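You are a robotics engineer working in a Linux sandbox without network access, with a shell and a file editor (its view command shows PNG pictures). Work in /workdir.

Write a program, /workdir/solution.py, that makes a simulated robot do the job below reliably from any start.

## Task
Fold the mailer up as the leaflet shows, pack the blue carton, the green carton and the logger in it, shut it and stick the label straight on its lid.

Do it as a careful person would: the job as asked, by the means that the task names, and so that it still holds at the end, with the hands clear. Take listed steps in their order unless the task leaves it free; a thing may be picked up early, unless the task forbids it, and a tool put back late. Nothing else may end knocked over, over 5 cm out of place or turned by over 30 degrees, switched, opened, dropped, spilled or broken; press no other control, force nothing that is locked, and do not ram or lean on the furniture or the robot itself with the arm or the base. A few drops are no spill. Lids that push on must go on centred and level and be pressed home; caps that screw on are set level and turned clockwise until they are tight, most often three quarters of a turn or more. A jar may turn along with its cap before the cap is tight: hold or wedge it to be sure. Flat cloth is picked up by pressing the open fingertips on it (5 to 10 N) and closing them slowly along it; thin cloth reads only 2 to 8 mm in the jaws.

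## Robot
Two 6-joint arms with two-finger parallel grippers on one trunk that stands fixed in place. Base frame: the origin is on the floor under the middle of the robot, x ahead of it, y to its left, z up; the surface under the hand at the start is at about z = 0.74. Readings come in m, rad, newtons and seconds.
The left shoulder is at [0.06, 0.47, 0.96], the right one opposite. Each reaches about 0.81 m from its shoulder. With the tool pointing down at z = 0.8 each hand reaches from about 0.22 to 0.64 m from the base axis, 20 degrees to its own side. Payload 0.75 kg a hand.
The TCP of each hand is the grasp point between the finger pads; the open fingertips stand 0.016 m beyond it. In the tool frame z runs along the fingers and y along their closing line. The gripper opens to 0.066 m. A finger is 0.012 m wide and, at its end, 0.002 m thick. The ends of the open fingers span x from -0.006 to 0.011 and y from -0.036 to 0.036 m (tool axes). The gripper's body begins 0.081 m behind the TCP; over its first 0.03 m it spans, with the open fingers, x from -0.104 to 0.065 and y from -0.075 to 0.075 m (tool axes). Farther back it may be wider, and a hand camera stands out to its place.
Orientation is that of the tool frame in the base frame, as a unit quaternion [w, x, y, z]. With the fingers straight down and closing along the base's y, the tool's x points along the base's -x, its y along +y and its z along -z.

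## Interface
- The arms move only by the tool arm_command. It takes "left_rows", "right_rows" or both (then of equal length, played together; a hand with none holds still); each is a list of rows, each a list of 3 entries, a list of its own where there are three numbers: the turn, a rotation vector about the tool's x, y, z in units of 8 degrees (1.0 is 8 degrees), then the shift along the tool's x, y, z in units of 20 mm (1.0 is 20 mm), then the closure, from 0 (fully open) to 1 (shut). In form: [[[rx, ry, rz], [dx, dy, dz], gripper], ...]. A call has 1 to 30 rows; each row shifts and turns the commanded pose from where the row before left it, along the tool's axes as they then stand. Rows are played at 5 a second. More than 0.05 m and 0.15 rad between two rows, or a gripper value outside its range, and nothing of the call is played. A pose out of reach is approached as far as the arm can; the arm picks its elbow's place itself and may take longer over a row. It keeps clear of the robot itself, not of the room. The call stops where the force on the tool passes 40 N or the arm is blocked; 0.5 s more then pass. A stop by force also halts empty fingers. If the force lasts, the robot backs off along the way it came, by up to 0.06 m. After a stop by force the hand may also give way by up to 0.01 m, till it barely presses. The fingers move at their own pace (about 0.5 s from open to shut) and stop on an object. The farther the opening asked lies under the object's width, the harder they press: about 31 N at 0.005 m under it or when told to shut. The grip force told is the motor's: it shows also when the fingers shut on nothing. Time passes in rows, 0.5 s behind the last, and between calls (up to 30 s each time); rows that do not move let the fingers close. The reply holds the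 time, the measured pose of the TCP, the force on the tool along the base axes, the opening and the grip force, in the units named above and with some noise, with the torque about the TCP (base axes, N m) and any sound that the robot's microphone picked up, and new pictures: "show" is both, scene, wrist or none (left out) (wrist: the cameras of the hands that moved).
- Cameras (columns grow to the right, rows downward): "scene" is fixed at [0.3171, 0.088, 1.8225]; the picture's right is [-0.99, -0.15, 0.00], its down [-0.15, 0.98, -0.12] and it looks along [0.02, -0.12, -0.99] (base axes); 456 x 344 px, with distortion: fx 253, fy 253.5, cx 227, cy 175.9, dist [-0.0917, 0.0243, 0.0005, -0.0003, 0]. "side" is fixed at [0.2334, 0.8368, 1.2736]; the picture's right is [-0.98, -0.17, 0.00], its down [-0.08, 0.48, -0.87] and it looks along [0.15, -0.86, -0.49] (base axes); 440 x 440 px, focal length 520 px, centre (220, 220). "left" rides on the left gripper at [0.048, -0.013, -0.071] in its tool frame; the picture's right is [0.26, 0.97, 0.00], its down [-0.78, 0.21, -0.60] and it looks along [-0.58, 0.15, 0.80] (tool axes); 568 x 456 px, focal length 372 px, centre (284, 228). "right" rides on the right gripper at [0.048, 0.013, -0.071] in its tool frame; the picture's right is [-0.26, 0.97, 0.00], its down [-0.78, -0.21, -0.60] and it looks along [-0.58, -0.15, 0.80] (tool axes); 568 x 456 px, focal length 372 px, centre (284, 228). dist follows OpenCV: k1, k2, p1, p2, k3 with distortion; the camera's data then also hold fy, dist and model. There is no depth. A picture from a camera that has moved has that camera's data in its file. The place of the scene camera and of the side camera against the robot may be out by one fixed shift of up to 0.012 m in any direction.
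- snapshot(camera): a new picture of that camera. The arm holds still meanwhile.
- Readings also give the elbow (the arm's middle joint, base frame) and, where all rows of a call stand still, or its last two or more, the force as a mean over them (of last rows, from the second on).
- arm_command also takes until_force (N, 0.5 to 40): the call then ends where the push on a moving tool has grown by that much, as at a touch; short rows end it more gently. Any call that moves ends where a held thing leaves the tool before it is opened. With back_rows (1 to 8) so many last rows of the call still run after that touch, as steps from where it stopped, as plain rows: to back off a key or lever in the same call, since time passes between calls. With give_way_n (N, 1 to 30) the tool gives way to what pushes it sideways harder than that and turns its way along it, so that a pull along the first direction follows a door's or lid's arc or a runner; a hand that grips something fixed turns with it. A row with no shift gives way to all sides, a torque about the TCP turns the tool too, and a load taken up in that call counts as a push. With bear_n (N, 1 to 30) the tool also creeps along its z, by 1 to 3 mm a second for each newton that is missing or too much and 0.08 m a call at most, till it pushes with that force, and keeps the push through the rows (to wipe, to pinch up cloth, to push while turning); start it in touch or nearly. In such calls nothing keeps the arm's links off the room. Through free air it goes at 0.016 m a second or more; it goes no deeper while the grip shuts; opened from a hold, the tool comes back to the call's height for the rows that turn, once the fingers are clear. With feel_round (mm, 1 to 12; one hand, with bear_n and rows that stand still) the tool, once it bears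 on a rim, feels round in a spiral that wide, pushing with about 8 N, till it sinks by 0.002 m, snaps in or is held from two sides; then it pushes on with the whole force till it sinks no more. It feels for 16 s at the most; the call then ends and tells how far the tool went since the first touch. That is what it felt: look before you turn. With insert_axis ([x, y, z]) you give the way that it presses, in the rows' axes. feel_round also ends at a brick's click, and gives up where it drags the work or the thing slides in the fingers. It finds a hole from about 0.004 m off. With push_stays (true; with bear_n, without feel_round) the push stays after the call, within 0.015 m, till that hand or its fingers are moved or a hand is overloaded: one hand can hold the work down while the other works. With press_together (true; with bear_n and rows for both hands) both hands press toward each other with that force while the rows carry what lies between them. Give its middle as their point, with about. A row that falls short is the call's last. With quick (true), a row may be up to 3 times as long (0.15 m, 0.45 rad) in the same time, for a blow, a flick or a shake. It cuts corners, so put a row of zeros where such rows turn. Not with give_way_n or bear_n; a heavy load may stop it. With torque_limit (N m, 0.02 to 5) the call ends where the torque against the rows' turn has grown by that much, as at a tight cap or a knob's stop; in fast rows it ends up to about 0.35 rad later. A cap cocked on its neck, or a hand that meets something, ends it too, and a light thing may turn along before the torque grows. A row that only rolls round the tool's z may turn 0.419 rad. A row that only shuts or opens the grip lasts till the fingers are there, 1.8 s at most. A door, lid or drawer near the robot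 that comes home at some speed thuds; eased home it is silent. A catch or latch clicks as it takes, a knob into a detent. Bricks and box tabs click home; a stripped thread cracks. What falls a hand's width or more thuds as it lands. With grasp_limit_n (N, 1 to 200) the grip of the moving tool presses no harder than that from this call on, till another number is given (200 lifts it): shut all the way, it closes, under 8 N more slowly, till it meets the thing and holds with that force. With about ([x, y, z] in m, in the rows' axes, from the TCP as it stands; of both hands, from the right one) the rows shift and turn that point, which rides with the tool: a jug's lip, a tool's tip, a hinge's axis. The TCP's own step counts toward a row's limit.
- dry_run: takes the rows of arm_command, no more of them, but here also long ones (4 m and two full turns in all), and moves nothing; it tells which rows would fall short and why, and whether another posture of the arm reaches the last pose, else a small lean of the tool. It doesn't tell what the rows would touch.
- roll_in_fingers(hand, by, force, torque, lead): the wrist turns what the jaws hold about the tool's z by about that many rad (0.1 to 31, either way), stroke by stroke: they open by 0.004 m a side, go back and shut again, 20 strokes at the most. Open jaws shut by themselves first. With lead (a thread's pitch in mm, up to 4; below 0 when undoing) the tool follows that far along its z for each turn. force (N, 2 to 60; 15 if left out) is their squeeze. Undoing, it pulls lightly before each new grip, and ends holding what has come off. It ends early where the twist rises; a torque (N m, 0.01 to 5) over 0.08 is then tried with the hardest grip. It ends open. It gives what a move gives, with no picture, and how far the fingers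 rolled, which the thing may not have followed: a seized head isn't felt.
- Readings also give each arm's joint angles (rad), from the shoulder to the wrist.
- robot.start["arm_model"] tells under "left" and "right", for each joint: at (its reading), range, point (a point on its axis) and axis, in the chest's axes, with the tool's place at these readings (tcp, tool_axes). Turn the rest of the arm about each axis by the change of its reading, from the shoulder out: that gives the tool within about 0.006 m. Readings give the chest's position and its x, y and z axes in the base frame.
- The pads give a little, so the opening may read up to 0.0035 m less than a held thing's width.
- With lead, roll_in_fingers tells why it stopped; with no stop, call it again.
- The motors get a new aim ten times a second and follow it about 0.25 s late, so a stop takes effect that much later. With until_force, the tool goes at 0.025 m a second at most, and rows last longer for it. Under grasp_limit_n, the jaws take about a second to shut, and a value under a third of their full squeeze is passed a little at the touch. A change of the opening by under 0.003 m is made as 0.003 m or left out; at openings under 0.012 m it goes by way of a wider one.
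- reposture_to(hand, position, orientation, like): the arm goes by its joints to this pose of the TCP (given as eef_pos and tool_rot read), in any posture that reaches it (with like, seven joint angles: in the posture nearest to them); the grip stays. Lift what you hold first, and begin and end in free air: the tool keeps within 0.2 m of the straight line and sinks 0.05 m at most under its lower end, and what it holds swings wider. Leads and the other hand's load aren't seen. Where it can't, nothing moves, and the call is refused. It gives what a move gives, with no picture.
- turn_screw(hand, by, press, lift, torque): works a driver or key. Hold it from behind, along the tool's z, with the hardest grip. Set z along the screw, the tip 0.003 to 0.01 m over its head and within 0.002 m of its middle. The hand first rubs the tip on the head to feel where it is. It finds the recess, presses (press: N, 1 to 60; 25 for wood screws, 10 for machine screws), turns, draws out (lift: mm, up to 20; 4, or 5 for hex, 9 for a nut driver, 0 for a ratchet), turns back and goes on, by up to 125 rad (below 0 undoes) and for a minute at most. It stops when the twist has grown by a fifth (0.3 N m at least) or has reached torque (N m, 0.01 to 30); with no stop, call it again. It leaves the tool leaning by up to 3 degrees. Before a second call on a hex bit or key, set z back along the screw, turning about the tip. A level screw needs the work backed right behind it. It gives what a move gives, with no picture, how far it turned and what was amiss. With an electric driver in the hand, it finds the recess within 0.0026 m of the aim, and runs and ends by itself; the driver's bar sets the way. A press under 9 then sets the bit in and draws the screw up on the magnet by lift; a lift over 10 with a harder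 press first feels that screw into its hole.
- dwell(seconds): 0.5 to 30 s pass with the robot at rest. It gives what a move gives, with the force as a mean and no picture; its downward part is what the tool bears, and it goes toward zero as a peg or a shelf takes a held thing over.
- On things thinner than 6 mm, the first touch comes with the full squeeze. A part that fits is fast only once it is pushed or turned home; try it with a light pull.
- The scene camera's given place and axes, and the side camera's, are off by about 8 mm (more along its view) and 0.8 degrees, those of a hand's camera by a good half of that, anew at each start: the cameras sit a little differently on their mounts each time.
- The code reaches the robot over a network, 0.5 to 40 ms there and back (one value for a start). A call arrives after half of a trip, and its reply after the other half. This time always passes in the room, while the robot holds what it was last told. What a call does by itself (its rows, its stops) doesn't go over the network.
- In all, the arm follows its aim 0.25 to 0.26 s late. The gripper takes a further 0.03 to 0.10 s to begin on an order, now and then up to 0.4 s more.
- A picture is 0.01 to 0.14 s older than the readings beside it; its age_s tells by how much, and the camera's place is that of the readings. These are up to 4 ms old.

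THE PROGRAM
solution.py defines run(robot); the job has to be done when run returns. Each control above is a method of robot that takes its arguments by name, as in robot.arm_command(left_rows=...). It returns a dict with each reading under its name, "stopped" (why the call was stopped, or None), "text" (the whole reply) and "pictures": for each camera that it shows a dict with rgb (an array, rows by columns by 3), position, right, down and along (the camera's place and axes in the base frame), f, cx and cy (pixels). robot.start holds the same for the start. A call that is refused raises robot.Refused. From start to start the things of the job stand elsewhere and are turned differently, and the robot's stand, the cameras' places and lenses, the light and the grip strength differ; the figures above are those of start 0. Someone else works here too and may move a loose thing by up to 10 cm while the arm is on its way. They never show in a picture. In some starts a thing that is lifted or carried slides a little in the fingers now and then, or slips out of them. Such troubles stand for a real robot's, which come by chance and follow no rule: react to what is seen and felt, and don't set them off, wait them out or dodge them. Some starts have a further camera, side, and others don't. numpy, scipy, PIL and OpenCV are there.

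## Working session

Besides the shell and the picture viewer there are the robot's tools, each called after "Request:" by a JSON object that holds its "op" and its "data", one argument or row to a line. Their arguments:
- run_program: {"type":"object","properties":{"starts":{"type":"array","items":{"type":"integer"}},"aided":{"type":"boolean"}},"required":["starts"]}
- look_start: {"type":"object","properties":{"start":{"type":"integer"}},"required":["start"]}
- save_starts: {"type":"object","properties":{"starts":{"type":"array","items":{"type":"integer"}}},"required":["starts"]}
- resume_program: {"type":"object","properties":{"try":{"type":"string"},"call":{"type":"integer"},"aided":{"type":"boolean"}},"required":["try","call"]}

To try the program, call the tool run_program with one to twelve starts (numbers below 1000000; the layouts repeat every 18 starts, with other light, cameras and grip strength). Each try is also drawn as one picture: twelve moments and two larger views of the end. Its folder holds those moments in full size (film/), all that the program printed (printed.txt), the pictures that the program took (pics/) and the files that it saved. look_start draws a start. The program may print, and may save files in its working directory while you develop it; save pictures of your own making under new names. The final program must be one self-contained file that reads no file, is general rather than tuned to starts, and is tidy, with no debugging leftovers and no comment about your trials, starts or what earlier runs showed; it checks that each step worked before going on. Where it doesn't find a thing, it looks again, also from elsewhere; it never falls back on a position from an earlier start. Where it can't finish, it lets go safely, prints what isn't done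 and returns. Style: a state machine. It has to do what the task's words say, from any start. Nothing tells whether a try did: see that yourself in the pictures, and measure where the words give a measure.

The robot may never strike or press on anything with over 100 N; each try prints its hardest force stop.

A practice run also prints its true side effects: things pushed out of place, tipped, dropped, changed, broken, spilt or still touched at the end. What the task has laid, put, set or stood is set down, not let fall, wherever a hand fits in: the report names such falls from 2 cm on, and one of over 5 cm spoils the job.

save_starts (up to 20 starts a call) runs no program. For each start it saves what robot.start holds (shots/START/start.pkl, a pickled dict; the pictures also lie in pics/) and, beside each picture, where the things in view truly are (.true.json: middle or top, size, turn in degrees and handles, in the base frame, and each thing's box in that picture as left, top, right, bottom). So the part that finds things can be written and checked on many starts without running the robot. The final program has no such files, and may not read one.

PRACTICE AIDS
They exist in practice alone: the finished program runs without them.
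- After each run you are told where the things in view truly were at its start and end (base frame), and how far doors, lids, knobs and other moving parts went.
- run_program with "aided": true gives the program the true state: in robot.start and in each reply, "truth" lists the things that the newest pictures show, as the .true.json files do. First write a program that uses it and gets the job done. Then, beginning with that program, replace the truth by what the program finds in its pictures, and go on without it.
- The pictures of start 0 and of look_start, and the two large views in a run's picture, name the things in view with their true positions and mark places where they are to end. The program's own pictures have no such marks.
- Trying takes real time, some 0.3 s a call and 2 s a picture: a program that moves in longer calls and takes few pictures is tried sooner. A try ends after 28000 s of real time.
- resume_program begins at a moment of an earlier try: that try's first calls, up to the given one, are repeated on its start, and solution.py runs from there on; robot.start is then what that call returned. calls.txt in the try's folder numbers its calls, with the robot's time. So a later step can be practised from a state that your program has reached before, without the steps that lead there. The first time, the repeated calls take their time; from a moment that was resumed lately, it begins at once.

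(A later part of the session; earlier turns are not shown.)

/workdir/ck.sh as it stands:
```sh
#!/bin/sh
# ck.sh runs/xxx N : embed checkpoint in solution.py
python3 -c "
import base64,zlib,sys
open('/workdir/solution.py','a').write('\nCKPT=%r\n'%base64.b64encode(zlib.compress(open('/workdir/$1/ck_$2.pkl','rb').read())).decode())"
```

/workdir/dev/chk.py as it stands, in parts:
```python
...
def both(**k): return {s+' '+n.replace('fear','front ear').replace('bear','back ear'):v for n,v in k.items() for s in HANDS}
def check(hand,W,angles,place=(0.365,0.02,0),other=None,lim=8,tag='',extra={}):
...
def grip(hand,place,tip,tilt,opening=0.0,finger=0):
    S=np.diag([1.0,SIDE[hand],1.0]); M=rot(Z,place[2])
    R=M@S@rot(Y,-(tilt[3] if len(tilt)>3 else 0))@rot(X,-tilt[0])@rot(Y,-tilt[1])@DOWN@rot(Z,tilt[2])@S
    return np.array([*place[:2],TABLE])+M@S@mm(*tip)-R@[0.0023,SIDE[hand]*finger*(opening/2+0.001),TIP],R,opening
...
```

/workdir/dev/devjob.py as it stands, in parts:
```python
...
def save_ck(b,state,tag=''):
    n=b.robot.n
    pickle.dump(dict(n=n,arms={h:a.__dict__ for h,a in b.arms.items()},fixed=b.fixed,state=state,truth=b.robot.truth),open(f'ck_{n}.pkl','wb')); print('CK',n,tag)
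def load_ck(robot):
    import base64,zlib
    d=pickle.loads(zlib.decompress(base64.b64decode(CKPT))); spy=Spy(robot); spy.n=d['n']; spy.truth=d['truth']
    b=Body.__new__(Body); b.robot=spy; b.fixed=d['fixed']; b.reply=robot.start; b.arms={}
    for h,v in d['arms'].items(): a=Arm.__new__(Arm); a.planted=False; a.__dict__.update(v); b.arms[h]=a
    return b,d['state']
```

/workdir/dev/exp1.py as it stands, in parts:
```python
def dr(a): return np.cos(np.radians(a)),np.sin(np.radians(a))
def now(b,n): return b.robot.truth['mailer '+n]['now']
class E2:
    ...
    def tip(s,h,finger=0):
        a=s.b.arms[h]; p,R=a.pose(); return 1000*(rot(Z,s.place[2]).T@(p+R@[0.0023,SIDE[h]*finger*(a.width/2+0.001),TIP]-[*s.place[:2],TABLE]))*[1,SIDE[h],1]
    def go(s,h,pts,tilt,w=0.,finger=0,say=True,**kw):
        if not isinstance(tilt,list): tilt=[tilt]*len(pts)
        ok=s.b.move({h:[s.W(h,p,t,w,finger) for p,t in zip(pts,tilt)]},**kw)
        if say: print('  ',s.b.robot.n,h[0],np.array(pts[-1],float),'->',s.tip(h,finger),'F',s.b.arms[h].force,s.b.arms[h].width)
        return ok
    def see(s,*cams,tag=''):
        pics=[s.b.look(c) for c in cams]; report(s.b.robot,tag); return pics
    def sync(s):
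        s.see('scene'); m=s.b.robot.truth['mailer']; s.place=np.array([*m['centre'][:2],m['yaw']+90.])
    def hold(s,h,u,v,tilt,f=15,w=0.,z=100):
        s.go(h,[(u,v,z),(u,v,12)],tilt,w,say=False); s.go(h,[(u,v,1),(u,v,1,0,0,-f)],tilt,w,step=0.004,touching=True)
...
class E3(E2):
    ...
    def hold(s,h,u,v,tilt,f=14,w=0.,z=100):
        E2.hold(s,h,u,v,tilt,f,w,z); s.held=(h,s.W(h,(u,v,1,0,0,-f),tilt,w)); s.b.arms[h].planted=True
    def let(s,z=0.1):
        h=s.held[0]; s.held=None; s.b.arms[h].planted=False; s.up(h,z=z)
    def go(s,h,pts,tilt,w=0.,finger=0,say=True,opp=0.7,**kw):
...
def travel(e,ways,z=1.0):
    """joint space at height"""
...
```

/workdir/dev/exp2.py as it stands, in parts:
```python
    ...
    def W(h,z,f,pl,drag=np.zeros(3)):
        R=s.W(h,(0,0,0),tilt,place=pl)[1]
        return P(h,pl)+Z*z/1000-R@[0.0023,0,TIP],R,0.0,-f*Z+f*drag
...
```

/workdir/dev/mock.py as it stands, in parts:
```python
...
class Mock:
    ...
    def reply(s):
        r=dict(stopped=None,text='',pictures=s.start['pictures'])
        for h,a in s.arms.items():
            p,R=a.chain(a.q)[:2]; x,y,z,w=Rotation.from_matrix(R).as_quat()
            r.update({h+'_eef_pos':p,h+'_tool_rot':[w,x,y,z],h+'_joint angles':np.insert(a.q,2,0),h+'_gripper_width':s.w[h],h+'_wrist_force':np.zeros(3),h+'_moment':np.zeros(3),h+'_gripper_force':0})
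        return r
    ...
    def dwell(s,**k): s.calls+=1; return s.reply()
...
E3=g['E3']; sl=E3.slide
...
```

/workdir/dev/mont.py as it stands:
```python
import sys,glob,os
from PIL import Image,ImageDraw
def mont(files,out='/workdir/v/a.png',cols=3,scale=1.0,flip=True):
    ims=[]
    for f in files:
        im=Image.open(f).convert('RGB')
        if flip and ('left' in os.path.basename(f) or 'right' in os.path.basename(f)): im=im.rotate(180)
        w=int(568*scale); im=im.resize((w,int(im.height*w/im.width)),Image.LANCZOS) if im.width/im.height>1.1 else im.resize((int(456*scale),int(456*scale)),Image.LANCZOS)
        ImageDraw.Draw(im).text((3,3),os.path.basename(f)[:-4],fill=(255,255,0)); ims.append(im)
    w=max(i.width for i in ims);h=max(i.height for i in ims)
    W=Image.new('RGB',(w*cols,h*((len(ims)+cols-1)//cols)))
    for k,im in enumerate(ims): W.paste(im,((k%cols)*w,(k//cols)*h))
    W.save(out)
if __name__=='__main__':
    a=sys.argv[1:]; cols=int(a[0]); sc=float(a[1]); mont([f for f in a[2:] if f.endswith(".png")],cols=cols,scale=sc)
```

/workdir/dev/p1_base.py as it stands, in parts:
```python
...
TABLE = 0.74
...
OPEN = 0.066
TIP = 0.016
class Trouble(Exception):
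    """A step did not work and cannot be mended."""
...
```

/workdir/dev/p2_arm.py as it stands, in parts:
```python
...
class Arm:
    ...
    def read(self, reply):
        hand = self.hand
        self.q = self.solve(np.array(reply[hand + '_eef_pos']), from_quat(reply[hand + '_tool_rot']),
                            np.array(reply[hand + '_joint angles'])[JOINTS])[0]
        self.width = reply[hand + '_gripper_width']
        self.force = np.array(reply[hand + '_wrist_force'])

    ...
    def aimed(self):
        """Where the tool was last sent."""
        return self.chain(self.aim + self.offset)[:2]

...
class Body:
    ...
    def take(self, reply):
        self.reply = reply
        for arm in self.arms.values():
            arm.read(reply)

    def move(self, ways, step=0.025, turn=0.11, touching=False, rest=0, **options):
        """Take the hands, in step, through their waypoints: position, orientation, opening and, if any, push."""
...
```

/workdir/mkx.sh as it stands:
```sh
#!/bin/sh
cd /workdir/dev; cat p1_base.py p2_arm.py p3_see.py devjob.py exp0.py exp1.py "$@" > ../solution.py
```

```bash
cd /workdir && cat > dev/e26.py <<'EOF'
def run(robot):
    b,place=load_ck(robot); e=E3(b,place); e.sync(); h='left'; a=b.arms[h]; T=(20,10,90)
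    e.travel({'left':e.W('left',(-85,70,110),T),'right':e.W('right',(25,58,110),(10,0,0),0.03)})
    e.hold("right",25,58,(10,0,0),16,0.03); e.sync()
    e.go(h,[(-82,70,42)],T)
    for L,F in (((70,90,110,125),5),((135,),6),((145,),6),((155,),6),((155,),12),((160,),18)):
        P=[]
        for t in L:
            c2,s2=dr(t); P.append((-54-42*c2-2*s2,70,1.4+42*s2-2*c2,F*s2,0,F*c2))
        e.go(h,P,T,touching=True,step=0.006,rest=3); e.see(h)
    b.take(b.robot.dwell(seconds=6)); e.see(h)
    e.go(h,[(-30,70,36),(-54,70,45),(-75,70,45),(-80,70,100)],T,step=0.008); e.let(); e.see(h,'side'); e.sync()
EOF
./mkx.sh exp2.py e26.py && ./ck.sh runs/034_start17 74 && python3 dev/mock.py
```

```text
mock ok 25 calls 98 rows
```

Request:
{"op": "resume_program", "data": {
  "try": "034_start17",
  "call": 74,
  "aided": true
}}

```text
start 17: the program ran to its end; ended at 134 s after 25 calls; force stops 0; side effects: none; picture: runs/048_start17/film.png
truly, at the start (base frame, m): mailer middle [0.34, 0.048, 0.741], turned -90.0 degrees; blue carton middle [0.439, 0.474, 0.763], turned -26.0 degrees; mailer inside top [0.344, 0.048, 0.743], turned -90.0 degrees; green carton middle [0.406, 0.407, 0.758], turned -26.0 degrees; logger middle [0.374, 0.342, 0.757], turned -26.0 degrees; label middle [0.359, -0.316, 0.815], turned -83.0 degrees; mailer front wall middle [0.258, 0.048, 0.741], turned to -0.0 degrees (shut 90.0, open 0.0); mailer right front ear middle [0.26, -0.068, 0.741], turned to -0.0 degrees (shut 90.0, open 0.0); mailer right outer wall middle [0.34, -0.075, 0.741], turned to -0.0 degrees (shut 90.0, open 0.0); mailer right wall top middle [0.34, -0.106, 0.741], turned to 0.0 degrees (shut 90.0, open 0.0); mailer back wall middle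 [0.421, 0.049, 0.741], turned to -0.0 degrees (shut 90.0, open 0.0); mailer right inner wall middle [0.34, -0.136, 0.741], turned to 0.0 degrees (shut 90.0, open 0.0); mailer right back ear middle [0.42, -0.067, 0.741], turned to 0.0 degrees (shut 90.0, open 0.0); mailer left front ear middle [0.259, 0.164, 0.741], turned to -0.0 degrees (shut 90.0, open 0.0); mailer left outer wall middle [0.339, 0.172, 0.741], turned to -0.0 degrees (shut 90.0, open 0.0); mailer left wall top middle [0.339, 0.203, 0.741], turned to 0.0 degrees (shut 90.0, open 0.0)
truly, at the end (base frame, m): mailer middle [0.376, 0.023, 0.742], turned -91.0 degrees; blue carton middle [0.439, 0.474, 0.763], turned -26.0 degrees; mailer inside top [0.38, 0.023, 0.743], turned -91.0 degrees; green carton middle [0.406, 0.407, 0.758], turned -26.0 degrees; logger middle [0.374, 0.342, 0.757], turned -26.0 degrees; label middle [0.359, -0.316, 0.815], turned -83.0 degrees; mailer left front ear middle [0.31, 0.134, 0.769], turned to -42.7 degrees (shut 90.0, open 0.0); mailer front wall middle [0.324, 0.024, 0.769], turned to 95.8 degrees (shut 90.0, open 0.0); mailer right outer wall middle [0.374, -0.1, 0.742], turned to 0.1 degrees (shut 90.0, open 0.0); mailer right back ear middle [0.454, -0.094, 0.742], turned to 0.0 degrees (shut 90.0, open 0.0); mailer right front ear middle [0.306, -0.085, 0.769], turned to -43.3 degrees (shut 90.0, open 0.0); mailer back wall middle [0.457, 0.022, 0.742], turned to 0.0 degrees (shut 90.0, open 0.0); mailer left outer wall middle [0.378, 0.147, 0.742], turned to 0.0 degrees (shut 90.0, open 0.0); mailer right wall top middle [0.373, -0.131, 0.742], turned to -0.0 degrees (shut 90.0, open 0.0); mailer left wall top middle [0.378, 0.178, 0.742], turned to -0.0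 degrees (shut 90.0, open 0.0); mailer right inner wall middle [0.373, -0.161, 0.742], turned to -0.0 degrees (shut 90.0, open 0.0)
truly, parts that move: mailer front wall turns from 90 (shut) to 0 (open) degrees: -0 at the start, -0 to 160.6 on the way, 95.8 at the end; mailer right front ear turns from 90 (shut) to 0 (open) degrees: -0 at the start, -77.3 to -0 on the way, -43.3 at the end; mailer right outer wall turns from 90 (shut) to 0 (open) degrees: -0 at the start, -0 to 0.2 on the way, 0.1 at the end; mailer right wall top turns from 90 (shut) to 0 (open) degrees: 0 at the start, 0 to 0 on the way, -0 at the end; mailer back wall turns from 90 (shut) to 0 (open) degrees: -0 at the start, -0 to 0.1 on the way, 0 at the end; mailer right inner wall turns from 90 (shut) to 0 (open) degrees: 0 at the start, 0 to 0 on the way, -0 at the end; mailer right back ear turns from 90 (shut) to 0 (open) degrees: 0 at the start, 0 to 0 on the way, 0 at the end; mailer left front ear turns from 90 (shut) to 0 (open) degrees: -0 at the start, -76 to -0 on the way, -42.7 at the end
[75]  front=77 | [0.375, 0.023, 0.742] -1.0 tilt 0
   78 r [ 25.  58.   1.   0.   0. -16.] -> [24.7 58.1  3.9] F [ 1.5  1.8 25.9] w29.5
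[79]  front=77 | [0.375, 0.023, 0.741] -1.0 tilt 0
   80 l [-82.  70.  42.] -> [-83.4  70.3  41.7] F [ 0.1 -1.1  4. ] w0.0 | H [24.7 58.2  3.9] [ 2.6  3.4 27. ]
   81 l [-31.5  70.   37.    4.1   0.   -2.9] -> [-28.7  69.8  36.7] F [-7.2  3.9  4.5] w0.0 | H [24.7 58.2  4. ] [ 4.5  2.3 25.8]
[82]  front=128 | [0.375, 0.023, 0.741] -1.0 tilt 0
   83 l [-25.7  70.   32.5   4.2   0.   -4.2] -> [-23.3  69.7  32.2] F [-9.4  5.4  6.7] w0.0 | H [24.7 58.2  4. ] [ 8.   6.7 25.7]
[84]  front=137 Lfear=-5 Rfear=-5 | [0.375, 0.023, 0.741] -1.0 tilt 0
   85 l [-20.7  70.   27.1   3.4   0.   -4.9] -> [-19.7  69.7  28.4] F [-9.2  6.  13. ] w0.0 | H [24.7 58.2  3.9] [ 4.2  3.2 25.1]
[86]  front=144 Lfear=-20 Rfear=-20 | [0.375, 0.023, 0.741] -1.0 tilt 0
   87 l [-16.8  70.   21.    2.5   0.   -5.4] -> [-16.1  69.5  23.1] F [-8.2  6.7 13.4] w0.0 | H [24.6 58.6  3.9] [-2.8 -4.6 23.4]
[88]  front=152 Lfear=-47 Rfear=-47 | [0.375, 0.023, 0.741] -1.0 tilt 0
   89 l [-16.8  70.   21.    5.1   0.  -10.9] -> [-14.4  69.8  19.2] F [-1.5 -2.5 10.4] w0.1 | H [24.5 58.4  4. ] [ 2.  -1.  24.3]
[90]  front=157 Lfear=-66 Rfear=-66 | [0.375, 0.023, 0.741] -1.0 tilt 0
   91 l [-15.2  70.   17.6   6.2   0.  -16.9] -> [-13.5  70.2  17. ] F [-2.4 -3.4 18.4] w0.1 | H [24.5 58.2  4. ] [ 8.2  6.3 25.2]
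[92]  front=160 Lfear=-76 Rfear=-76 | [0.375, 0.023, 0.741] -1.0 tilt 0
[94]  front=161 Lfear=-76 Rfear=-77 | [0.375, 0.023, 0.741] -1.0 tilt 0
   95 l [-80.  70. 100.] -> [-78.6  70.5  99.6] F [-0.1 -0.4 -5. ] w0.0 | H [24.4 58.5  3.8] [ 1.6  4.1 26.1]
[98]  front=96 Lfear=-43 Rfear=-43 | [0.376, 0.023, 0.742] -1.0 tilt 0
[99]  front=96 Lfear=-43 Rfear=-43 | [0.376, 0.023, 0.742] -1.0 tilt 0
```

```bash
cd /workdir && cat > dev/e27.py <<'EOF'
def ear(s,phi,th=89):
    c,sn=dr(th); r,rho=24,np.interp(phi,(0,90,150),(41,38,34))
    n=np.array([-s*sn,0,c]); H=np.array([s*(54+r*c),92.4,1.4+r*sn]); cp,sp=dr(phi)
    d=cp*Y+sp*n; out=sp*Y-cp*n
    tilt=(np.interp(phi,(25,60,90),(30,16,12)),np.interp(phi,(0,30,60,100),(0,4,12,17)),90) if s>0 else (10,np.interp(phi,(0,60),(6,0)),90)
    return np.r_[H+rho*d+out*np.interp(phi,(0,90),(2,6)),-2*out],tilt,(np.interp(phi,(40,90),(OPEN,0.03)) if s>0 else 0.)
def run(robot):
    b,place=load_ck(robot); e=E3(b,place); e.sync(); h='left'; a=b.arms[h]; T=(20,10,90)
    e.travel({'left':e.W('left',(-85,70,110),T),'right':e.W('right',(25,58,110),(10,0,0),0.03)})
    e.hold("right",25,58,(10,0,0),16,0.03); e.sync()
    e.go(h,[(-82,70,42)],T)
    P=[]
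    for t in (70,90,110,125,135,145,151):
        F=np.interp(t,(130,145),(5,9)); c2,s2=dr(t); P.append((-54-42*c2-2*s2,70,1.4+42*s2-2*c2,F*s2,0,F*c2))
    e.go(h,P,T,touching=True,step=0.006,rest=3); e.see(h)
    b.take(b.robot.dwell(seconds=6)); e.see(h)
    e.go(h,[(-30,70,36),(-54,70,45),(-75,70,45),(-80,70,100)],T,step=0.008);  e.see(h,'side'); save_ck(b,e.place)
    def sweep(s,L,**k): P=[ear(s,a) for a in L]; e.go(h,[p[0] for p in P],[p[1] for p in P],[p[2] for p in P],1,touching=True,step=0.006,**k); e.see(h)
    p2,t2,_=ear(-1,-55)
    e.go(h,[(p2[0],p2[1]+10,85),p2[:3]+[0,10,0]],t2)
    sweep(-1,[-55,-25,0,20,40,60]); sweep(-1,[80,100,116,132]); b.take(b.robot.dwell(seconds=6)); e.see(h)
    sweep(-1,[110,90,70,55,40]); sweep(-1,[60,80,100,116,132,146]); b.take(b.robot.dwell(seconds=6)); e.see(h)
    sweep(-1,[130,110,90,70,55]);p,t,w=ear(-1,55); e.go(h,[p[:3]+[0,20,70]],t); e.let(); e.see(h,'side'); e.sync(); save_ck(b,e.place)
EOF
./mkx.sh exp2.py e27.py && ./ck.sh runs/034_start17 74 && python3 dev/mock.py
```

```text
mock ok 33 calls 151 rows
```

Request:
{"op": "resume_program", "data": {
  "try": "034_start17",
  "call": 74,
  "aided": true
}}

```text
start 17: the program ran to its end; ended at 159 s after 33 calls; force stops 3, the hardest at 43 N; side effects: wj mailer left front ear is still touched; picture: runs/049_start17/film.png
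truly, at the start (base frame, m): mailer middle [0.34, 0.048, 0.741], turned -90.0 degrees; blue carton middle [0.439, 0.474, 0.763], turned -26.0 degrees; mailer inside top [0.344, 0.048, 0.743], turned -90.0 degrees; green carton middle [0.406, 0.407, 0.758], turned -26.0 degrees; logger middle [0.374, 0.342, 0.757], turned -26.0 degrees; label middle [0.359, -0.316, 0.815], turned -83.0 degrees; mailer front wall middle [0.258, 0.048, 0.741], turned to -0.0 degrees (shut 90.0, open 0.0); mailer right front ear middle [0.26, -0.068, 0.741], turned to -0.0 degrees (shut 90.0, open 0.0); mailer right outer wall middle [0.34, -0.075, 0.741], turned to -0.0 degrees (shut 90.0, open 0.0); mailer right wall top middle [0.34, -0.106, 0.741], turned to 0.0 degrees (shut 90.0, open 0.0); mailer back wall middle [0.421, 0.049, 0.741], turned to -0.0 degrees (shut 90.0, open 0.0); mailer right inner wall middle [0.34, -0.136, 0.741], turned to 0.0 degrees (shut 90.0, open 0.0); mailer right back ear middle [0.42, -0.067, 0.741], turned to 0.0 degrees (shut 90.0, open 0.0); mailer left front ear middle [0.259, 0.164, 0.741], turned to -0.0 degrees (shut 90.0, open 0.0); mailer left outer wall middle [0.339, 0.172, 0.741], turned to -0.0 degrees (shut 90.0, open 0.0); mailer left wall top middle [0.339, 0.203, 0.741], turned to 0.0 degrees (shut 90.0, open 0.0)
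truly, at the end (base frame, m): mailer middle [0.38, 0.036, 0.781], turned -96.0 degrees; blue carton middle [0.439, 0.474, 0.763], turned -26.0 degrees; mailer inside top [0.384, 0.035, 0.782], turned -96.0 degrees; green carton middle [0.406, 0.407, 0.758], turned -26.0 degrees; logger middle [0.374, 0.342, 0.757], turned -26.0 degrees; label middle [0.359, -0.316, 0.815], turned -83.0 degrees; mailer left front ear middle [0.35, 0.149, 0.831], turned to 2.9 degrees (shut 90.0, open 0.0); mailer left outer wall middle [0.392, 0.158, 0.799], turned to -1.8 degrees (shut 90.0, open 0.0); mailer left wall top middle [0.394, 0.188, 0.803], turned to 1.2 degrees (shut 90.0, open 0.0); mailer left inner wall middle [0.397, 0.218, 0.807], turned to 1.2 degrees (shut 90.0, open 0.0); mailer front wall middle [0.338, 0.035, 0.815], turned to 104.2 degrees (shut 90.0, open 0.0); mailer right front ear middle [0.317, -0.077, 0.802], turned to -25.6 degrees (shut 90.0, open 0.0); mailer right outer wall middle [0.368, -0.086, 0.763], turned to 0.8 degrees (shut 90.0, open 0.0); mailer right back ear middle [0.448, -0.084, 0.752], turned to 1.0 degrees (shut 90.0, open 0.0); mailer back wall middle [0.461, 0.03, 0.768], turned to 2.7 degrees (shut 90.0, open 0.0); mailer right wall top middle [0.366, -0.116, 0.759], turned to 1.3 degrees (shut 90.0, open 0.0)
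truly, parts that move: mailer front wall turns from 90 (shut) to 0 (open) degrees: -0 at the start, -0 to 152.6 on the way, 104.2 at the end; mailer right front ear turns from 90 (shut) to 0 (open) degrees: -0 at the start, -50.8 to -0 on the way, -25.6 at the end; mailer right outer wall turns from 90 (shut) to 0 (open) degrees: -0 at the start, -0 to 11.8 on the way, 0.8 at the end; mailer right wall top turns from 90 (shut) to 0 (open) degrees: 0 at the start, 0 to 1.3 on the way, 1.3 at the end; mailer back wall turns from 90 (shut) to 0 (open) degrees: -0 at the start, -0 to 6.8 on the way, 2.7 at the end; mailer right inner wall turns from 90 (shut) to 0 (open) degrees: 0 at the start, 0 to 0 on the way, -0 at the end; mailer right back ear turns from 90 (shut) to 0 (open) degrees: 0 at the start, 0 to 11.1 on the way, 1 at the end; mailer left front ear turns from 90 (shut) to 0 (open) degrees: -0 at the start, -50.8 to 26.2 on the way, 2.9 at the end
6 | [0.376, 0.023, 0.741] -1.0 tilt 0
CK 87 
   88 l [-89.1 124.3  24.8] -> [-89.  125.4  24.2] F [ 0.7 -0.3  4.1] w0.0 | H [24.8 58.   3.8] [ 1.3  1.  26.9]
   89 l [-23.  115.9  25.9   1.   -1.7   0. ] -> [-20.9 125.9  27.2] F [-15.9  19.8  13.7] w0.0 | H [26.4 59.9  4.4] [ 0.9 -0.2 30.7]
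[90]  front=119 Lfear=26 Louter=-13 Ltop=10 Rbear=3 Rfear=-26 Router=4 | [0.378, 0.021, 0.746] -2.0 tilt 3
   > 91 stopped in row 9 (left hand): the force on the tool passed its limit at 40 N (the readings are from after the stop); the commanded pose is now the measured one
   91 l [-24.2  73.3  25.9  -1.3  -1.5  -0. ] -> [ -2.8 113.5  27.5] F [ 3.1 -3.4  3.8] w0.0 | H [37.7 73.5  4.5] [-2.9 -3.5  4.1]
CUT
[92]  front=119 Lfear=26 Linner=1 Louter=-13 Ltop=10 Rbear=3 Rfear=-26 Router=3 | [0.391, 0.008, 0.746] -4.0 tilt 3
[94]  front=119 Lfear=25 Linner=2 Louter=-13 Ltop=8 Rbear=3 Rfear=-26 Router=3 | [0.392, 0.008, 0.746] -4.0 tilt 3
   > 95 stopped in row 9 (right hand): the force on the tool passed its limit at 43 N (the readings are from after the stop); the commanded pose is now the measured one
   95 l [-31.8 125.2  25.8   1.5  -1.3   0. ] -> [ -3.  113.6  27.4] F [-5.1  4.2  1.5] w0.0 | H [38.7 72.8  4.7] [1.  1.5 2.7]
CUT
[96]  front=118 Lfear=25 Linner=2 Louter=-12 Ltop=7 Rbear=3 Rfear=-26 Router=3 | [0.392, 0.008, 0.746] -4.0 tilt 3
   > 97 stopped in row 16 (left hand): the force on the tool passed its limit at 40 N (the readings are from after the stop); the commanded pose is now the measured one
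   97 l [-30.3  67.3  25.8  -1.7  -1.1  -0. ] -> [ -2.1 113.1  20.9] F [ 4.  -2.6  5.6] w0.0 | H [43.4 77.6  3.5] [-0.7  0.   2.9]
CUT
[98]  front=132 Lfear=4 Linner=1 Louter=-3 Ltop=3 Rbear=1 Rfear=-26 Router=1 | [0.398, 0.003, 0.742] -5.0 tilt 1
[100]  front=131 Lfear=4 Linner=1 Louter=-3 Ltop=2 Rbear=1 Rfear=-26 Router=1 | [0.398, 0.003, 0.742] -5.0 tilt 1
   101 l [-24.9 118.5  25.9   1.1  -1.6   0. ] -> [-22.1 115.6  25.3] F [ 10.4 -12.   -8.3] w0.1 | H [40.1 72.6  3.7] [ 0.8 -8.  32.8]
[102]  front=113 Lfear=2 Linner=1 Ltop=1 Rbear=1 Rfear=-26 Router=1 | [0.392, 0.006, 0.742] -2.0 tilt 0
   103 l [-24.9 138.5  95.9] -> [-38.1 129.3  80.5] F [ 11.9 -20.3 -22.8] w0.4 | H [22.7 48.1 12.7] [-1.7  0.9 32.5]
[106]  back=3 front=104 Lfear=3 Linner=1 Louter=-2 Ltop=1 Rbear=1 Rfear=-26 Router=1 Rtop=1 | [0.38, 0.036, 0.781] -5.0 tilt 13
[107]  back=3 front=104 Lfear=3 Linner=1 Louter=-2 Ltop=1 Rbear=1 Rfear=-26 Router=1 Rtop=1 | [0.38, 0.036, 0.781] -5.0 tilt 13
CK 107
```

```bash
cd /workdir && head -12 runs/049_start17/printed.txt | cut -c1-170; ls runs/049_start17/pics/*.png | tr '\n' ' ' | sed 's#runs/049_start17/pics/##g'; python3 dev/mont.py 3 0.8 $(ls runs/049_start17/pics/*{left,side}.png | sort | head -6)
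```

```text
[75]  front=77 | [0.375, 0.023, 0.742] -1.0 tilt 0
   78 r [ 25.  58.   1.   0.   0. -16.] -> [25.  57.5  3.9] F [-0.9 -0.2 25.2] w29.3
[79]  front=77 | [0.375, 0.023, 0.741] -1.0 tilt 0
   80 l [-82.  70.  42.] -> [-83.4  70.6  41.4] F [ 1.3 -1.8  3. ] w0.0 | H [25.  57.5  3.9] [ 0.3 -0.4 24.5]
   81 l [-18.2  70.   23.5   4.4   0.   -7.9] -> [-16.5  69.6  25. ] F [-10.1   6.3  15.3] w0.0 | H [25.1 58.   3.8] [ 3.6  1.6 24.5]
[82]  front=149 Lfear=-34 Rfear=-34 | [0.376, 0.023, 0.741] -1.0 tilt 0
[84]  front=153 Lfear=-51 Rfear=-51 | [0.376, 0.023, 0.741] -1.0 tilt 0
   85 l [-80.  70. 100.] -> [-78.9  70.2 100.1] F [ 0.2 -0.2 -5.5] w0.0 | H [24.8 58.   3.8] [ 1.6  1.8 27.8]
[87]  front=90 Lfear=-26 Rfear=-26 | [0.376, 0.023, 0.741] -1.0 tilt 0
CK 87 
   88 l [-89.1 124.3  24.8] -> [-89.  125.4  24.2] F [ 0.7 -0.3  4.1] w0.0 | H [24.8 58.   3.8] [ 1.3  1.  26.9]
   89 l [-23.  115.9  25.9   1.   -1.7   0. ] -> [-20.9 125.9  27.2] F [-15.9  19.8  13.7] w0.0 | H [26.4 59.9  4.4] [ 0.9 -0.2 30.7]
091_scene.png 092_scene.png 097_scene.png 100_left.png 103_left.png 105_left.png 106_side.png 110_left.png 112_left.png 115_left.png 117_left.png 119_left.png 122_left.png 124_left.png 127_left.png 128_side.png 129_scene.png 
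```

View /workdir/v/a.png

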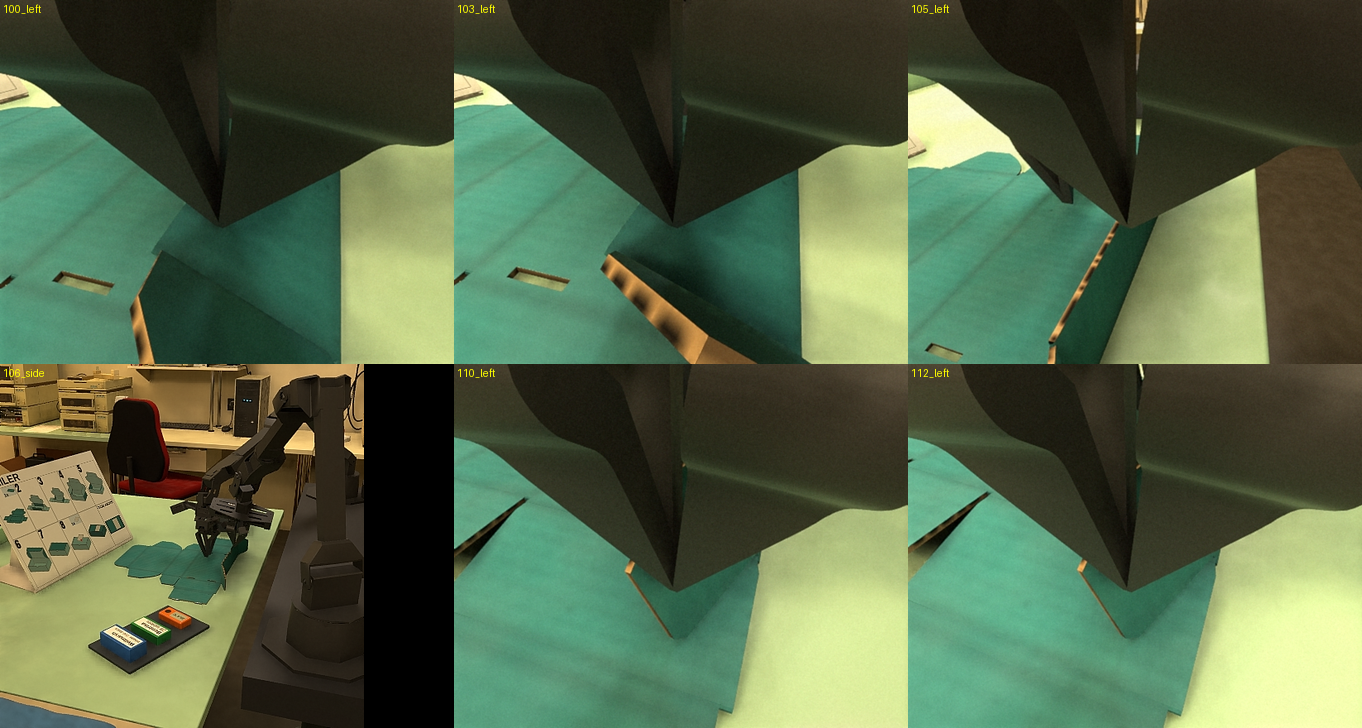

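```bash
cd /workdir && cat > dev/e28.py <<'EOF'
def ear(s,phi,th=88):
    c,sn=dr(th); r,rho=np.interp(phi,(0,90),(14,22)),np.interp(phi,(0,90,150),(41,38,34))
    n=np.array([-s*sn,0,c]); H=np.array([s*(54+r*c),92.4,1.4+r*sn]); cp,sp=dr(phi)
    d=cp*Y+sp*n; out=sp*Y-cp*n
    tilt=(np.interp(phi,(0,60,120),(0,18,20)),np.interp(phi,(20,90),(25,4)),90)
    return np.r_[H+rho*d+out*np.interp(phi,(0,90),(3,6)),-2*out],tilt,0.
def run(robot):
    b,place=load_ck(robot); e=E3(b,place); h='left'; a=b.arms[h]
    e.held=('right',e.W('right',(25,58,1,0,0,-16),(10,0,0),0.03))
    def sweep(s,L,**k):
        P=[ear(s,a) for a in L]; e.go(h,[p[0] for p in P],[p[1] for p in P],[p[2] for p in P],1,touching=True,step=0.006,**k); e.see(h)
        if now(b,'front wall')>100: raise Trouble('jam')
    p2,t2,_=ear(-1,-50)
    e.go(h,[(p2[0],p2[1]+10,85),p2[:3]+[0,10,0]],t2)
    for L in ([-50,-25],[-10],[5],[20],[35],[50],[65,80],[95,110],[120,132]): sweep(-1,L)
    b.take(b.robot.dwell(seconds=6)); e.see(h)
    sweep(-1,[110,90,70,55,40]); sweep(-1,[60,80,100,116,132,146]); b.take(b.robot.dwell(seconds=6)); e.see(h)
    sweep(-1,[130,110,90,70,55]);p,t,w=ear(-1,55); e.go(h,[p[:3]+[0,20,70]],t); e.let(); e.see(h,'side'); e.sync(); save_ck(b,e.place)
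EOF
sed -i "s/    def sync(s):\n        s.see/XX/" dev/exp1.py; ./mkx.sh exp2.py e28.py && ./ck.sh runs/049_start17 87 && python3 dev/mock.py
```

```text
mock ok 34 calls 84 rows
```

Request:
{"op": "resume_program", "data": {
  "try": "049_start17",
  "call": 87,
  "aided": true
}}

```text
start 17: the program crashed; ended at 134 s after 15 calls; force stops 0; side effects: wj mailer is still touched; wj mailer left front ear is still touched; picture: runs/050_start17/film.png
truly, at the start (base frame, m): mailer middle [0.34, 0.048, 0.741], turned -90.0 degrees; blue carton middle [0.439, 0.474, 0.763], turned -26.0 degrees; mailer inside top [0.344, 0.048, 0.743], turned -90.0 degrees; green carton middle [0.406, 0.407, 0.758], turned -26.0 degrees; logger middle [0.374, 0.342, 0.757], turned -26.0 degrees; label middle [0.359, -0.316, 0.815], turned -83.0 degrees; mailer front wall middle [0.258, 0.048, 0.741], turned to -0.0 degrees (shut 90.0, open 0.0); mailer right front ear middle [0.26, -0.068, 0.741], turned to -0.0 degrees (shut 90.0, open 0.0); mailer right outer wall middle [0.34, -0.075, 0.741], turned to -0.0 degrees (shut 90.0, open 0.0); mailer right wall top middle [0.34, -0.106, 0.741], turned to 0.0 degrees (shut 90.0, open 0.0); mailer back wall middle [0.421, 0.049, 0.741], turned to -0.0 degrees (shut 90.0, open 0.0); mailer right inner wall middle [0.34, -0.136, 0.741], turned to 0.0 degrees (shut 90.0, open 0.0); mailer right back ear middle [0.42, -0.067, 0.741], turned to 0.0 degrees (shut 90.0, open 0.0); mailer left front ear middle [0.259, 0.164, 0.741], turned to -0.0 degrees (shut 90.0, open 0.0); mailer left outer wall middle [0.339, 0.172, 0.741], turned to -0.0 degrees (shut 90.0, open 0.0); mailer left wall top middle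 [0.339, 0.203, 0.741], turned to 0.0 degrees (shut 90.0, open 0.0)
truly, at the end (base frame, m): mailer middle [0.386, 0.018, 0.744], turned -96.0 degrees; blue carton middle [0.439, 0.474, 0.763], turned -26.0 degrees; mailer inside top [0.39, 0.017, 0.746], turned -96.0 degrees; green carton middle [0.406, 0.407, 0.758], turned -26.0 degrees; logger middle [0.374, 0.342, 0.757], turned -26.0 degrees; label middle [0.359, -0.316, 0.815], turned -83.0 degrees; mailer left front ear middle [0.361, 0.132, 0.77], turned to 33.0 degrees (shut 90.0, open 0.0); mailer left outer wall middle [0.398, 0.141, 0.744], turned to -7.3 degrees (shut 90.0, open 0.0); mailer left wall top middle [0.4, 0.171, 0.741], turned to 5.4 degrees (shut 90.0, open 0.0); mailer right outer wall middle [0.374, -0.105, 0.742], turned to 2.4 degrees (shut 90.0, open 0.0); mailer right back ear middle [0.454, -0.105, 0.742], turned to 1.7 degrees (shut 90.0, open 0.0); mailer left inner wall middle [0.403, 0.201, 0.742], turned to 0.6 degrees (shut 90.0, open 0.0); mailer back wall middle [0.467, 0.01, 0.744], turned to 0.1 degrees (shut 90.0, open 0.0); mailer front wall middle [0.338, 0.022, 0.771], turned to 104.1 degrees (shut 90.0, open 0.0); mailer right wall top middle [0.371, -0.136, 0.742], turned to -0.0 degrees (shut 90.0, open 0.0); mailer right front ear middle [0.317, -0.09, 0.769], turned to -25.6 degrees (shut 90.0, open 0.0)
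truly, parts that move: mailer front wall turns from 90 (shut) to 0 (open) degrees: -0 at the start, -0 to 152.6 on the way, 104.1 at the end; mailer right front ear turns from 90 (shut) to 0 (open) degrees: -0 at the start, -50.8 to -0 on the way, -25.6 at the end; mailer right outer wall turns from 90 (shut) to 0 (open) degrees: -0 at the start, -0 to 2.4 on the way, 2.4 at the end; mailer right wall top turns from 90 (shut) to 0 (open) degrees: 0 at the start, 0 to 0 on the way, -0 at the end; mailer back wall turns from 90 (shut) to 0 (open) degrees: -0 at the start, -0 to 0.1 on the way, 0.1 at the end; mailer right inner wall turns from 90 (shut) to 0 (open) degrees: 0 at the start, 0 to 0 on the way, -0 at the end; mailer right back ear turns from 90 (shut) to 0 (open) degrees: 0 at the start, 0 to 1.7 on the way, 1.7 at the end; mailer left front ear turns from 90 (shut) to 0 (open) degrees: -0 at the start, -50.8 to 33 on the way, 33 at the end
   88 l [-87.8 126.5  14.2] -> [-86.4 128.2  14.8] F [ 2.3 -0.6  3. ] w0.0 | H [24.9 58.1  3.6] [ 1.1  2.1 27.5]
   89 l [-74.5 128.3  14.7   1.8   0.8   0.1] -> [-71.7 130.9  15. ] F [ 3.2 -7.5 -5.7] w0.0 | H [24.9 58.3  3.6] [ 1.4  1.7 24.8]
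[90]  front=90 Lfear=-22 Rfear=-26 | [0.376, 0.023, 0.741] -1.0 tilt 0
   91 l [-64.6 132.3  15.    2.    0.3   0.1] -> [-61.4 133.2  16.4] F [-2.3  1.8 -3. ] w0.0 | H [24.9 58.3  3.7] [ 1.7  1.4 24.5]
[92]  front=90 Lfear=-9 Rfear=-26 | [0.376, 0.023, 0.741] -1.0 tilt 0
   93 l [-54.1 133.4  15.8   2.   -0.2   0.1] -> [-50.7 131.2  18. ] F [ 1.3 -4.4 -5.1] w0.0 | H [24.8 58.3  3.7] [-1.  -2.5 24.3]
[94]  front=90 Lfear=6 Rfear=-26 | [0.376, 0.023, 0.741] -1.0 tilt 0
   95 l [-44.2 131.6  17.5   1.9  -0.7   0.1] -> [-43.3 129.7  18.8] F [ 3.1 -7.  -5.9] w0.0 | H [24.7 58.3  3.7] [-1.7 -2.3 23.6]
[96]  front=91 Lfear=18 Rfear=-26 | [0.376, 0.023, 0.741] -1.0 tilt 0
   97 l [-35.2 127.4  19.2   1.6  -1.1   0.1] -> [-36.  126.1  18.7] F [-4.5  3.1 -3.7] w0.0 | H [24.9 58.   3.7] [ 6.3  5.3 27.6]
[98]  front=96 Lfear=30 Rfear=-26 | [0.376, 0.023, 0.742] -1.0 tilt 0
   99 l [-27.5 121.3  20.8   1.3  -1.5   0. ] -> [-29.3 124.6  19.1] F [-11.7  12.6   9.6] w0.0 | H [26.  58.9  3.9] [ 1.4 -0.2 26.5]
[100]  front=98 Lfear=32 Louter=-2 Ltop=2 Rbear=1 Rfear=-26 Router=1 | [0.378, 0.022, 0.742] -2.0 tilt 1
   101 l [-18.  104.6  23.8   0.3  -2.    0. ] -> [-14.2 118.4  20.2] F [-12.8  21.    9.1] w0.0 | H [29.7 64.1  4.1] [-2.  -6.2 28.8]
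[102]  front=104 Lfear=33 Linner=1 Louter=-7 Ltop=5 Rbear=2 Rfear=-26 Router=2 | [0.386, 0.018, 0.744] -6.0 tilt 2
Traceback (most recent call last):
  File "solution.py", line 803, in run
    for L in ([-50,-25],[-10],[5],[20],[35],[50],[65,80],[95,110],[120,132]): sweep(-1,L)
                                                                              ~~~~~^^^^^^
  File "solution.py", line 800, in sweep
    if now(b,'front wall')>100: raise Trouble('jam')
                                ^^^^^^^^^^^^^^^^^^^^
<run_path>.Trouble: jam
```

```bash
cd /workdir
cat > dev/e29.py <<'EOF'
U=-6
def over(b):
    c,s=dr(b); r=np.interp(b,(0,90,180),(38,38,40)); hv=np.interp(b,(20,100),(95.8,89.2)); hz=np.interp(b,(20,100),(62,57))
    v,z=hv-r*s+2.4*c,hz+r*c+2.4*s; L=np.interp(b,(70,90,120,150),(30,25,10,0))
    w=np.clip(((np.interp(b,(60,85),(103,97.5))-v)/dr(L)[0]-2)/1000,0,OPEN) if b>55 else 0.052
    return (U,v,z,0,-3*max(c,0)-np.interp(b,(60,90,130),(0,1.5,0)),-3*s),(L,np.interp(b,(0,60,90,120),(10,15,19,23)),0),w,-1
def earpress(tf,tb,F,dz=0,v=100,L=10,rho=(44,38)):
    P=[]
    for sg,t,q in ((-1,tf,rho[0]),(1,tb,rho[1])):
        r=37+(49.6-q)*0.596; c,s=dr(t); P.append(np.array([sg*(54+r*c-q*s),1.4+r*s+q*c]))
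    d=P[1]-P[0]; m=(P[0]+P[1])/2
    return (m[0],v,m[1]+dz,0,0,-F),(L,0,-90,-np.degrees(np.arctan2(d[1],d[0]))*-1),np.linalg.norm(d)/1000-0.002
def run(robot):
    b,place=load_ck(robot); e=E3(b,place); h='left'; o='right'; HT=(8,0,-90); T=(30,10,0)
    e.held=(o,e.W(o,(-10,50,1,0,0,-16),HT,0.04))
    def sweep(f,L,look=True,**k):
        P=[f(a) for a in L]; e.go(h,[p[0] for p in P],[p[1] for p in P],[p[2] for p in P],P[0][3],touching=True,step=0.006,opp=0.5,**k)
        if look: e.see(h)
    e.go(h,[(U,150,92),(U,125,96,0,-2,0)],T,0.052,-1,touching=True,step=0.008)
    sweep(over,[0,15,30,45,60]); b.take(b.robot.dwell(seconds=4))
    sweep(over,[45,30,15,0],False); e.go(h,[(U,150,92)],T,0.052,-1); e.let(); e.see(h); e.sync()
    tf,tb=now(b,'front wall'),now(b,'back wall')
    def press(t,F,dz=0,**k):
        p,T,w=earpress(tf+(90-tf)*t,tb+(90-tb)*t,F,dz,v=99.5); e.go(o,[p],T,w,**k); return e.W(o,p,T,w)
    press(0,0,60); press(0,0,8); e.see(o); save_ck(b,e.place)
    for t,F in ((0,4),(0.1,10),(0.3,16),(0.6,20),(0.85,22),(1,22)):
        H=press(t,F,touching=True,step=0.003); print('     ',e.tip(o,-1),e.tip(o,1)); e.see(o)
    e.held=(o,H); b.arms[o].planted=True; e.see('side'); save_ck(b,e.place)
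    e.go(h,[(U,130,92),(U,112,96,0,-2,-1)],T,0.052,-1,touching=True,step=0.008); e.see(h)
    for L in ([0,15,30],[45,60,70,80],[90,100,110,120],[130,140,150],[160,170]): sweep(over,L)
    p,R=b.arms[h].aimed(); e.go(h,[(U,86.8,17)],(0,23,0),0.0094,-1,touching=True); e.see(h)
    p,R=b.arms[h].aimed(); b.move({h:[(p,R,0.0)]},rest=4,touching=True); print(b.arms[h].width,b.reply[h+'_gripper_force']); e.see(h,'side'); save_ck(b,e.place)
    b.move({h:[(p,R,0.03)]},rest=2,touching=True); e.see(h)
    b.move({h:[(p-0.08*R[:,2],R,0.03)]}); e.let(); e.see(h,'side'); e.sync(); save_ck(b,e.place)
EOF
cat > dev/t23.py <<'EOF'
exec(open('/workdir/dev/chk.py').read()); exec(open('/workdir/dev/e29.py').read())
pl=(0.365,0.02,0); h='left'
for t in (74,82,90):
    p,T,w=earpress(t,t,0); H=grip('right',pl,p[:3],T,w); print(np.round(p,1),T,w,[1000*(H[0]+H[1]@[0.0023,s*(w/2+.001),TIP]-[*pl[:2],TABLE]) for s in (-1,1)])
    check('right',H,{'front':t,'back':t,'lid':1,'tuck':15,**both(fear=79,bear=79)},pl,lim=15)
for b in (0,30,60,80,100,120,150,175):
        t,T,w,f=over(b); A={'front':90,'back':90,'tuck':15,**both(fear=90,bear=90),h+' outer':90,h+' top':min(b,90),h+' inner':max(b-90,0)}
        check(h,grip(h,pl,t[:3],T,w,f),A,pl,H,tag='%d w%.0f'%(b,w*1000),lim=12)
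EOF
python3 dev/t23.py | sed -E 's/L(inner|outer|top|fear):[-0-9]+\[f[^]]*\]//g'
```

```text
[  3.4 100.   53.2   0.    0.    0. ] (10, 0, -90, np.float64(1.9495681117371337)) 0.05042966739293737 [array([ -22.8, -100. ,   52.3]), array([  29.6, -100. ,   54.1])]
 r reach 0.464  q [0.1 0.8 2.4]   Rbear:0[f+1 z16 @98,-130] Rfear:-0[f-1 z16 @-94,-136] Rwing:14[body z-67 @194,-122]
[  3.2 100.   48.8   0.    0.    0. ] (10, 0, -90, np.float64(4.018253321468848)) 0.03661845190970223 [array([ -16. , -100. ,   47.5]), array([  22.5, -100. ,   50.2])]
 r reach 0.458  q [0.1 0.8 2.4]   lid:13[body z-68 @195,-84] Rbear:-0[f+1 z16 @98,-130] Rfear:-0[f-1 z16 @-94,-136] Rwing:4[body z-77 @203,-95]
[  3.  100.   43.5   0.    0.    0. ] (10, 0, -90, np.float64(7.831239292345603)) 0.02424476664022753 [array([ -10. , -100. ,   41.7]), array([  16. , -100. ,   45.3])]
 r reach 0.449  q [0.  0.7 2.5]   lid:12[f+1 z-61 @185,-84] Rbear:-0[f+1 z16 @98,-130] Rfear:-1[f-1 z15 @-94,-136] Rwing:1[body z-80 @202,-99]
0 w52 l reach 0.348  q [0.8 0.4 0. ]   
30 w52 l reach 0.355  q [0.8 0.3 0.1]   
60 w47 l reach 0.361  q [0.8 0.2 0.2]      
80 w48 l reach 0.365  q [0.4 0.1 0.6]   Lbear:9[f+1 z25 @93,139]    
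100 w47 l reach 0.381  q [-0.4  0.2  1.3]   tuck:11[d405 z-74 @220,80] Lbear:5[f+1 z21 @89,142]    
120 w42 l reach 0.403  q [-0.6  0.5  1.5] low 86  lid:8[d405 z-76 @214,84] tuck:-5[d405 z-89 @229,80] Lbear:5[f+1 z21 @84,142]    
150 w28 l reach 0.427  q [-0.6  0.7  1.5] low 80  lid:-3[d405 z-87 @214,84] tuck:-3[d405 z-87 @214,61] Lbear:5[f+1 z20 @77,142]  Lwing:3[d405 z-81 @207,85]   
175 w12 l reach 0.420  q [-0.6  0.6  1.5] low 73  floor:10[f+1 z26 @-14,96] lid:-3[d405 z-88 @208,84] tuck:-0[d405 z-94 @214,66] Lbear:5[f+1 z21 @69,142]  Lwing:-3[d405 z-87 @207,85]   
```

```bash
cd /workdir && sed -i 's/^U=-6/U=-16/; s/(38,38,40))/(38,38,34))/; s/(10,15,19,23)/(10,15,20,24)/; s/L=10,rho/L=16,rho/; s/(90-tf)/(88-tf)/; s/(90-tb)/(88-tb)/; s/(U,86.8,17)\],(0,23,0)/(U,86.8,23)],(0,24,0)/' dev/e29.py && sed -i 's/(74,82,90)/(74,88)/; s/.front.:90,.back.:90/"front":88,"back":88/; s/(0,30,60,80,100,120,150,175)/(80,100,120,150,175)/' dev/t23.py && python3 dev/t23.py | sed -E 's/L(inner|outer|top|fear|bear):[-0-9]+\[f[^]]*\]//g'; ./mkx.sh exp2.py e29.py && ./ck.sh runs/047_start17 241 && python3 dev/mock.py
```

```text
[  3.4 100.   53.2   0.    0.    0. ] (16, 0, -90, np.float64(1.9495681117371337)) 0.05042966739293737 [array([ -22.8, -100. ,   52.3]), array([  29.6, -100. ,   54.1])]
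 r reach 0.447  q [0.3 0.7 2.2]   Rbear:-0[f+1 z16 @98,-130] Rfear:-0[f-1 z16 @-94,-136] Rwing:14[body z-67 @193,-125]
[  3.1 100.   44.9   0.    0.    0. ] (16, 0, -90, np.float64(6.6197655166307765)) 0.02718485041741863 [array([ -11.4, -100. ,   43.2]), array([  17.6, -100. ,   46.6])]
 r reach 0.435  q [0.2 0.6 2.3]   Rbear:-0[f+1 z16 @98,-130] Rfear:-1[f-1 z15 @-94,-136] Rwing:4[body z-77 @200,-105]
80 w48 l reach 0.358  q [0.3 0.1 0.7]      
100 w47 l reach 0.373  q [-0.5  0.2  1.5] low 90     
120 w40 l reach 0.395  q [-0.7  0.4  1.6] low 85  tuck:9[d405 z-76 @226,67]    
150 w26 l reach 0.419  q [-0.6  0.7  1.5] low 82  front:10[f-1 z-26 @-109,72] lid:11[d405 z-73 @211,51] tuck:12[d405 z-76 @214,48]    
175 w12 l reach 0.413  q [-0.6  0.6  1.6] low 77  front:8[f-1 z-30 @-109,84] lid:11[d405 z-74 @208,84]  Lwing:11[d405 z-74 @207,85]   
mock ok 49 calls 108 rows
 near limit (30, 'left') [0.8 0.4 2.1 0.5 0.1 0.5]
 near limit (32, 'left') [ 0.9  0.4  2.  -0.1  0.1  1.1]
```

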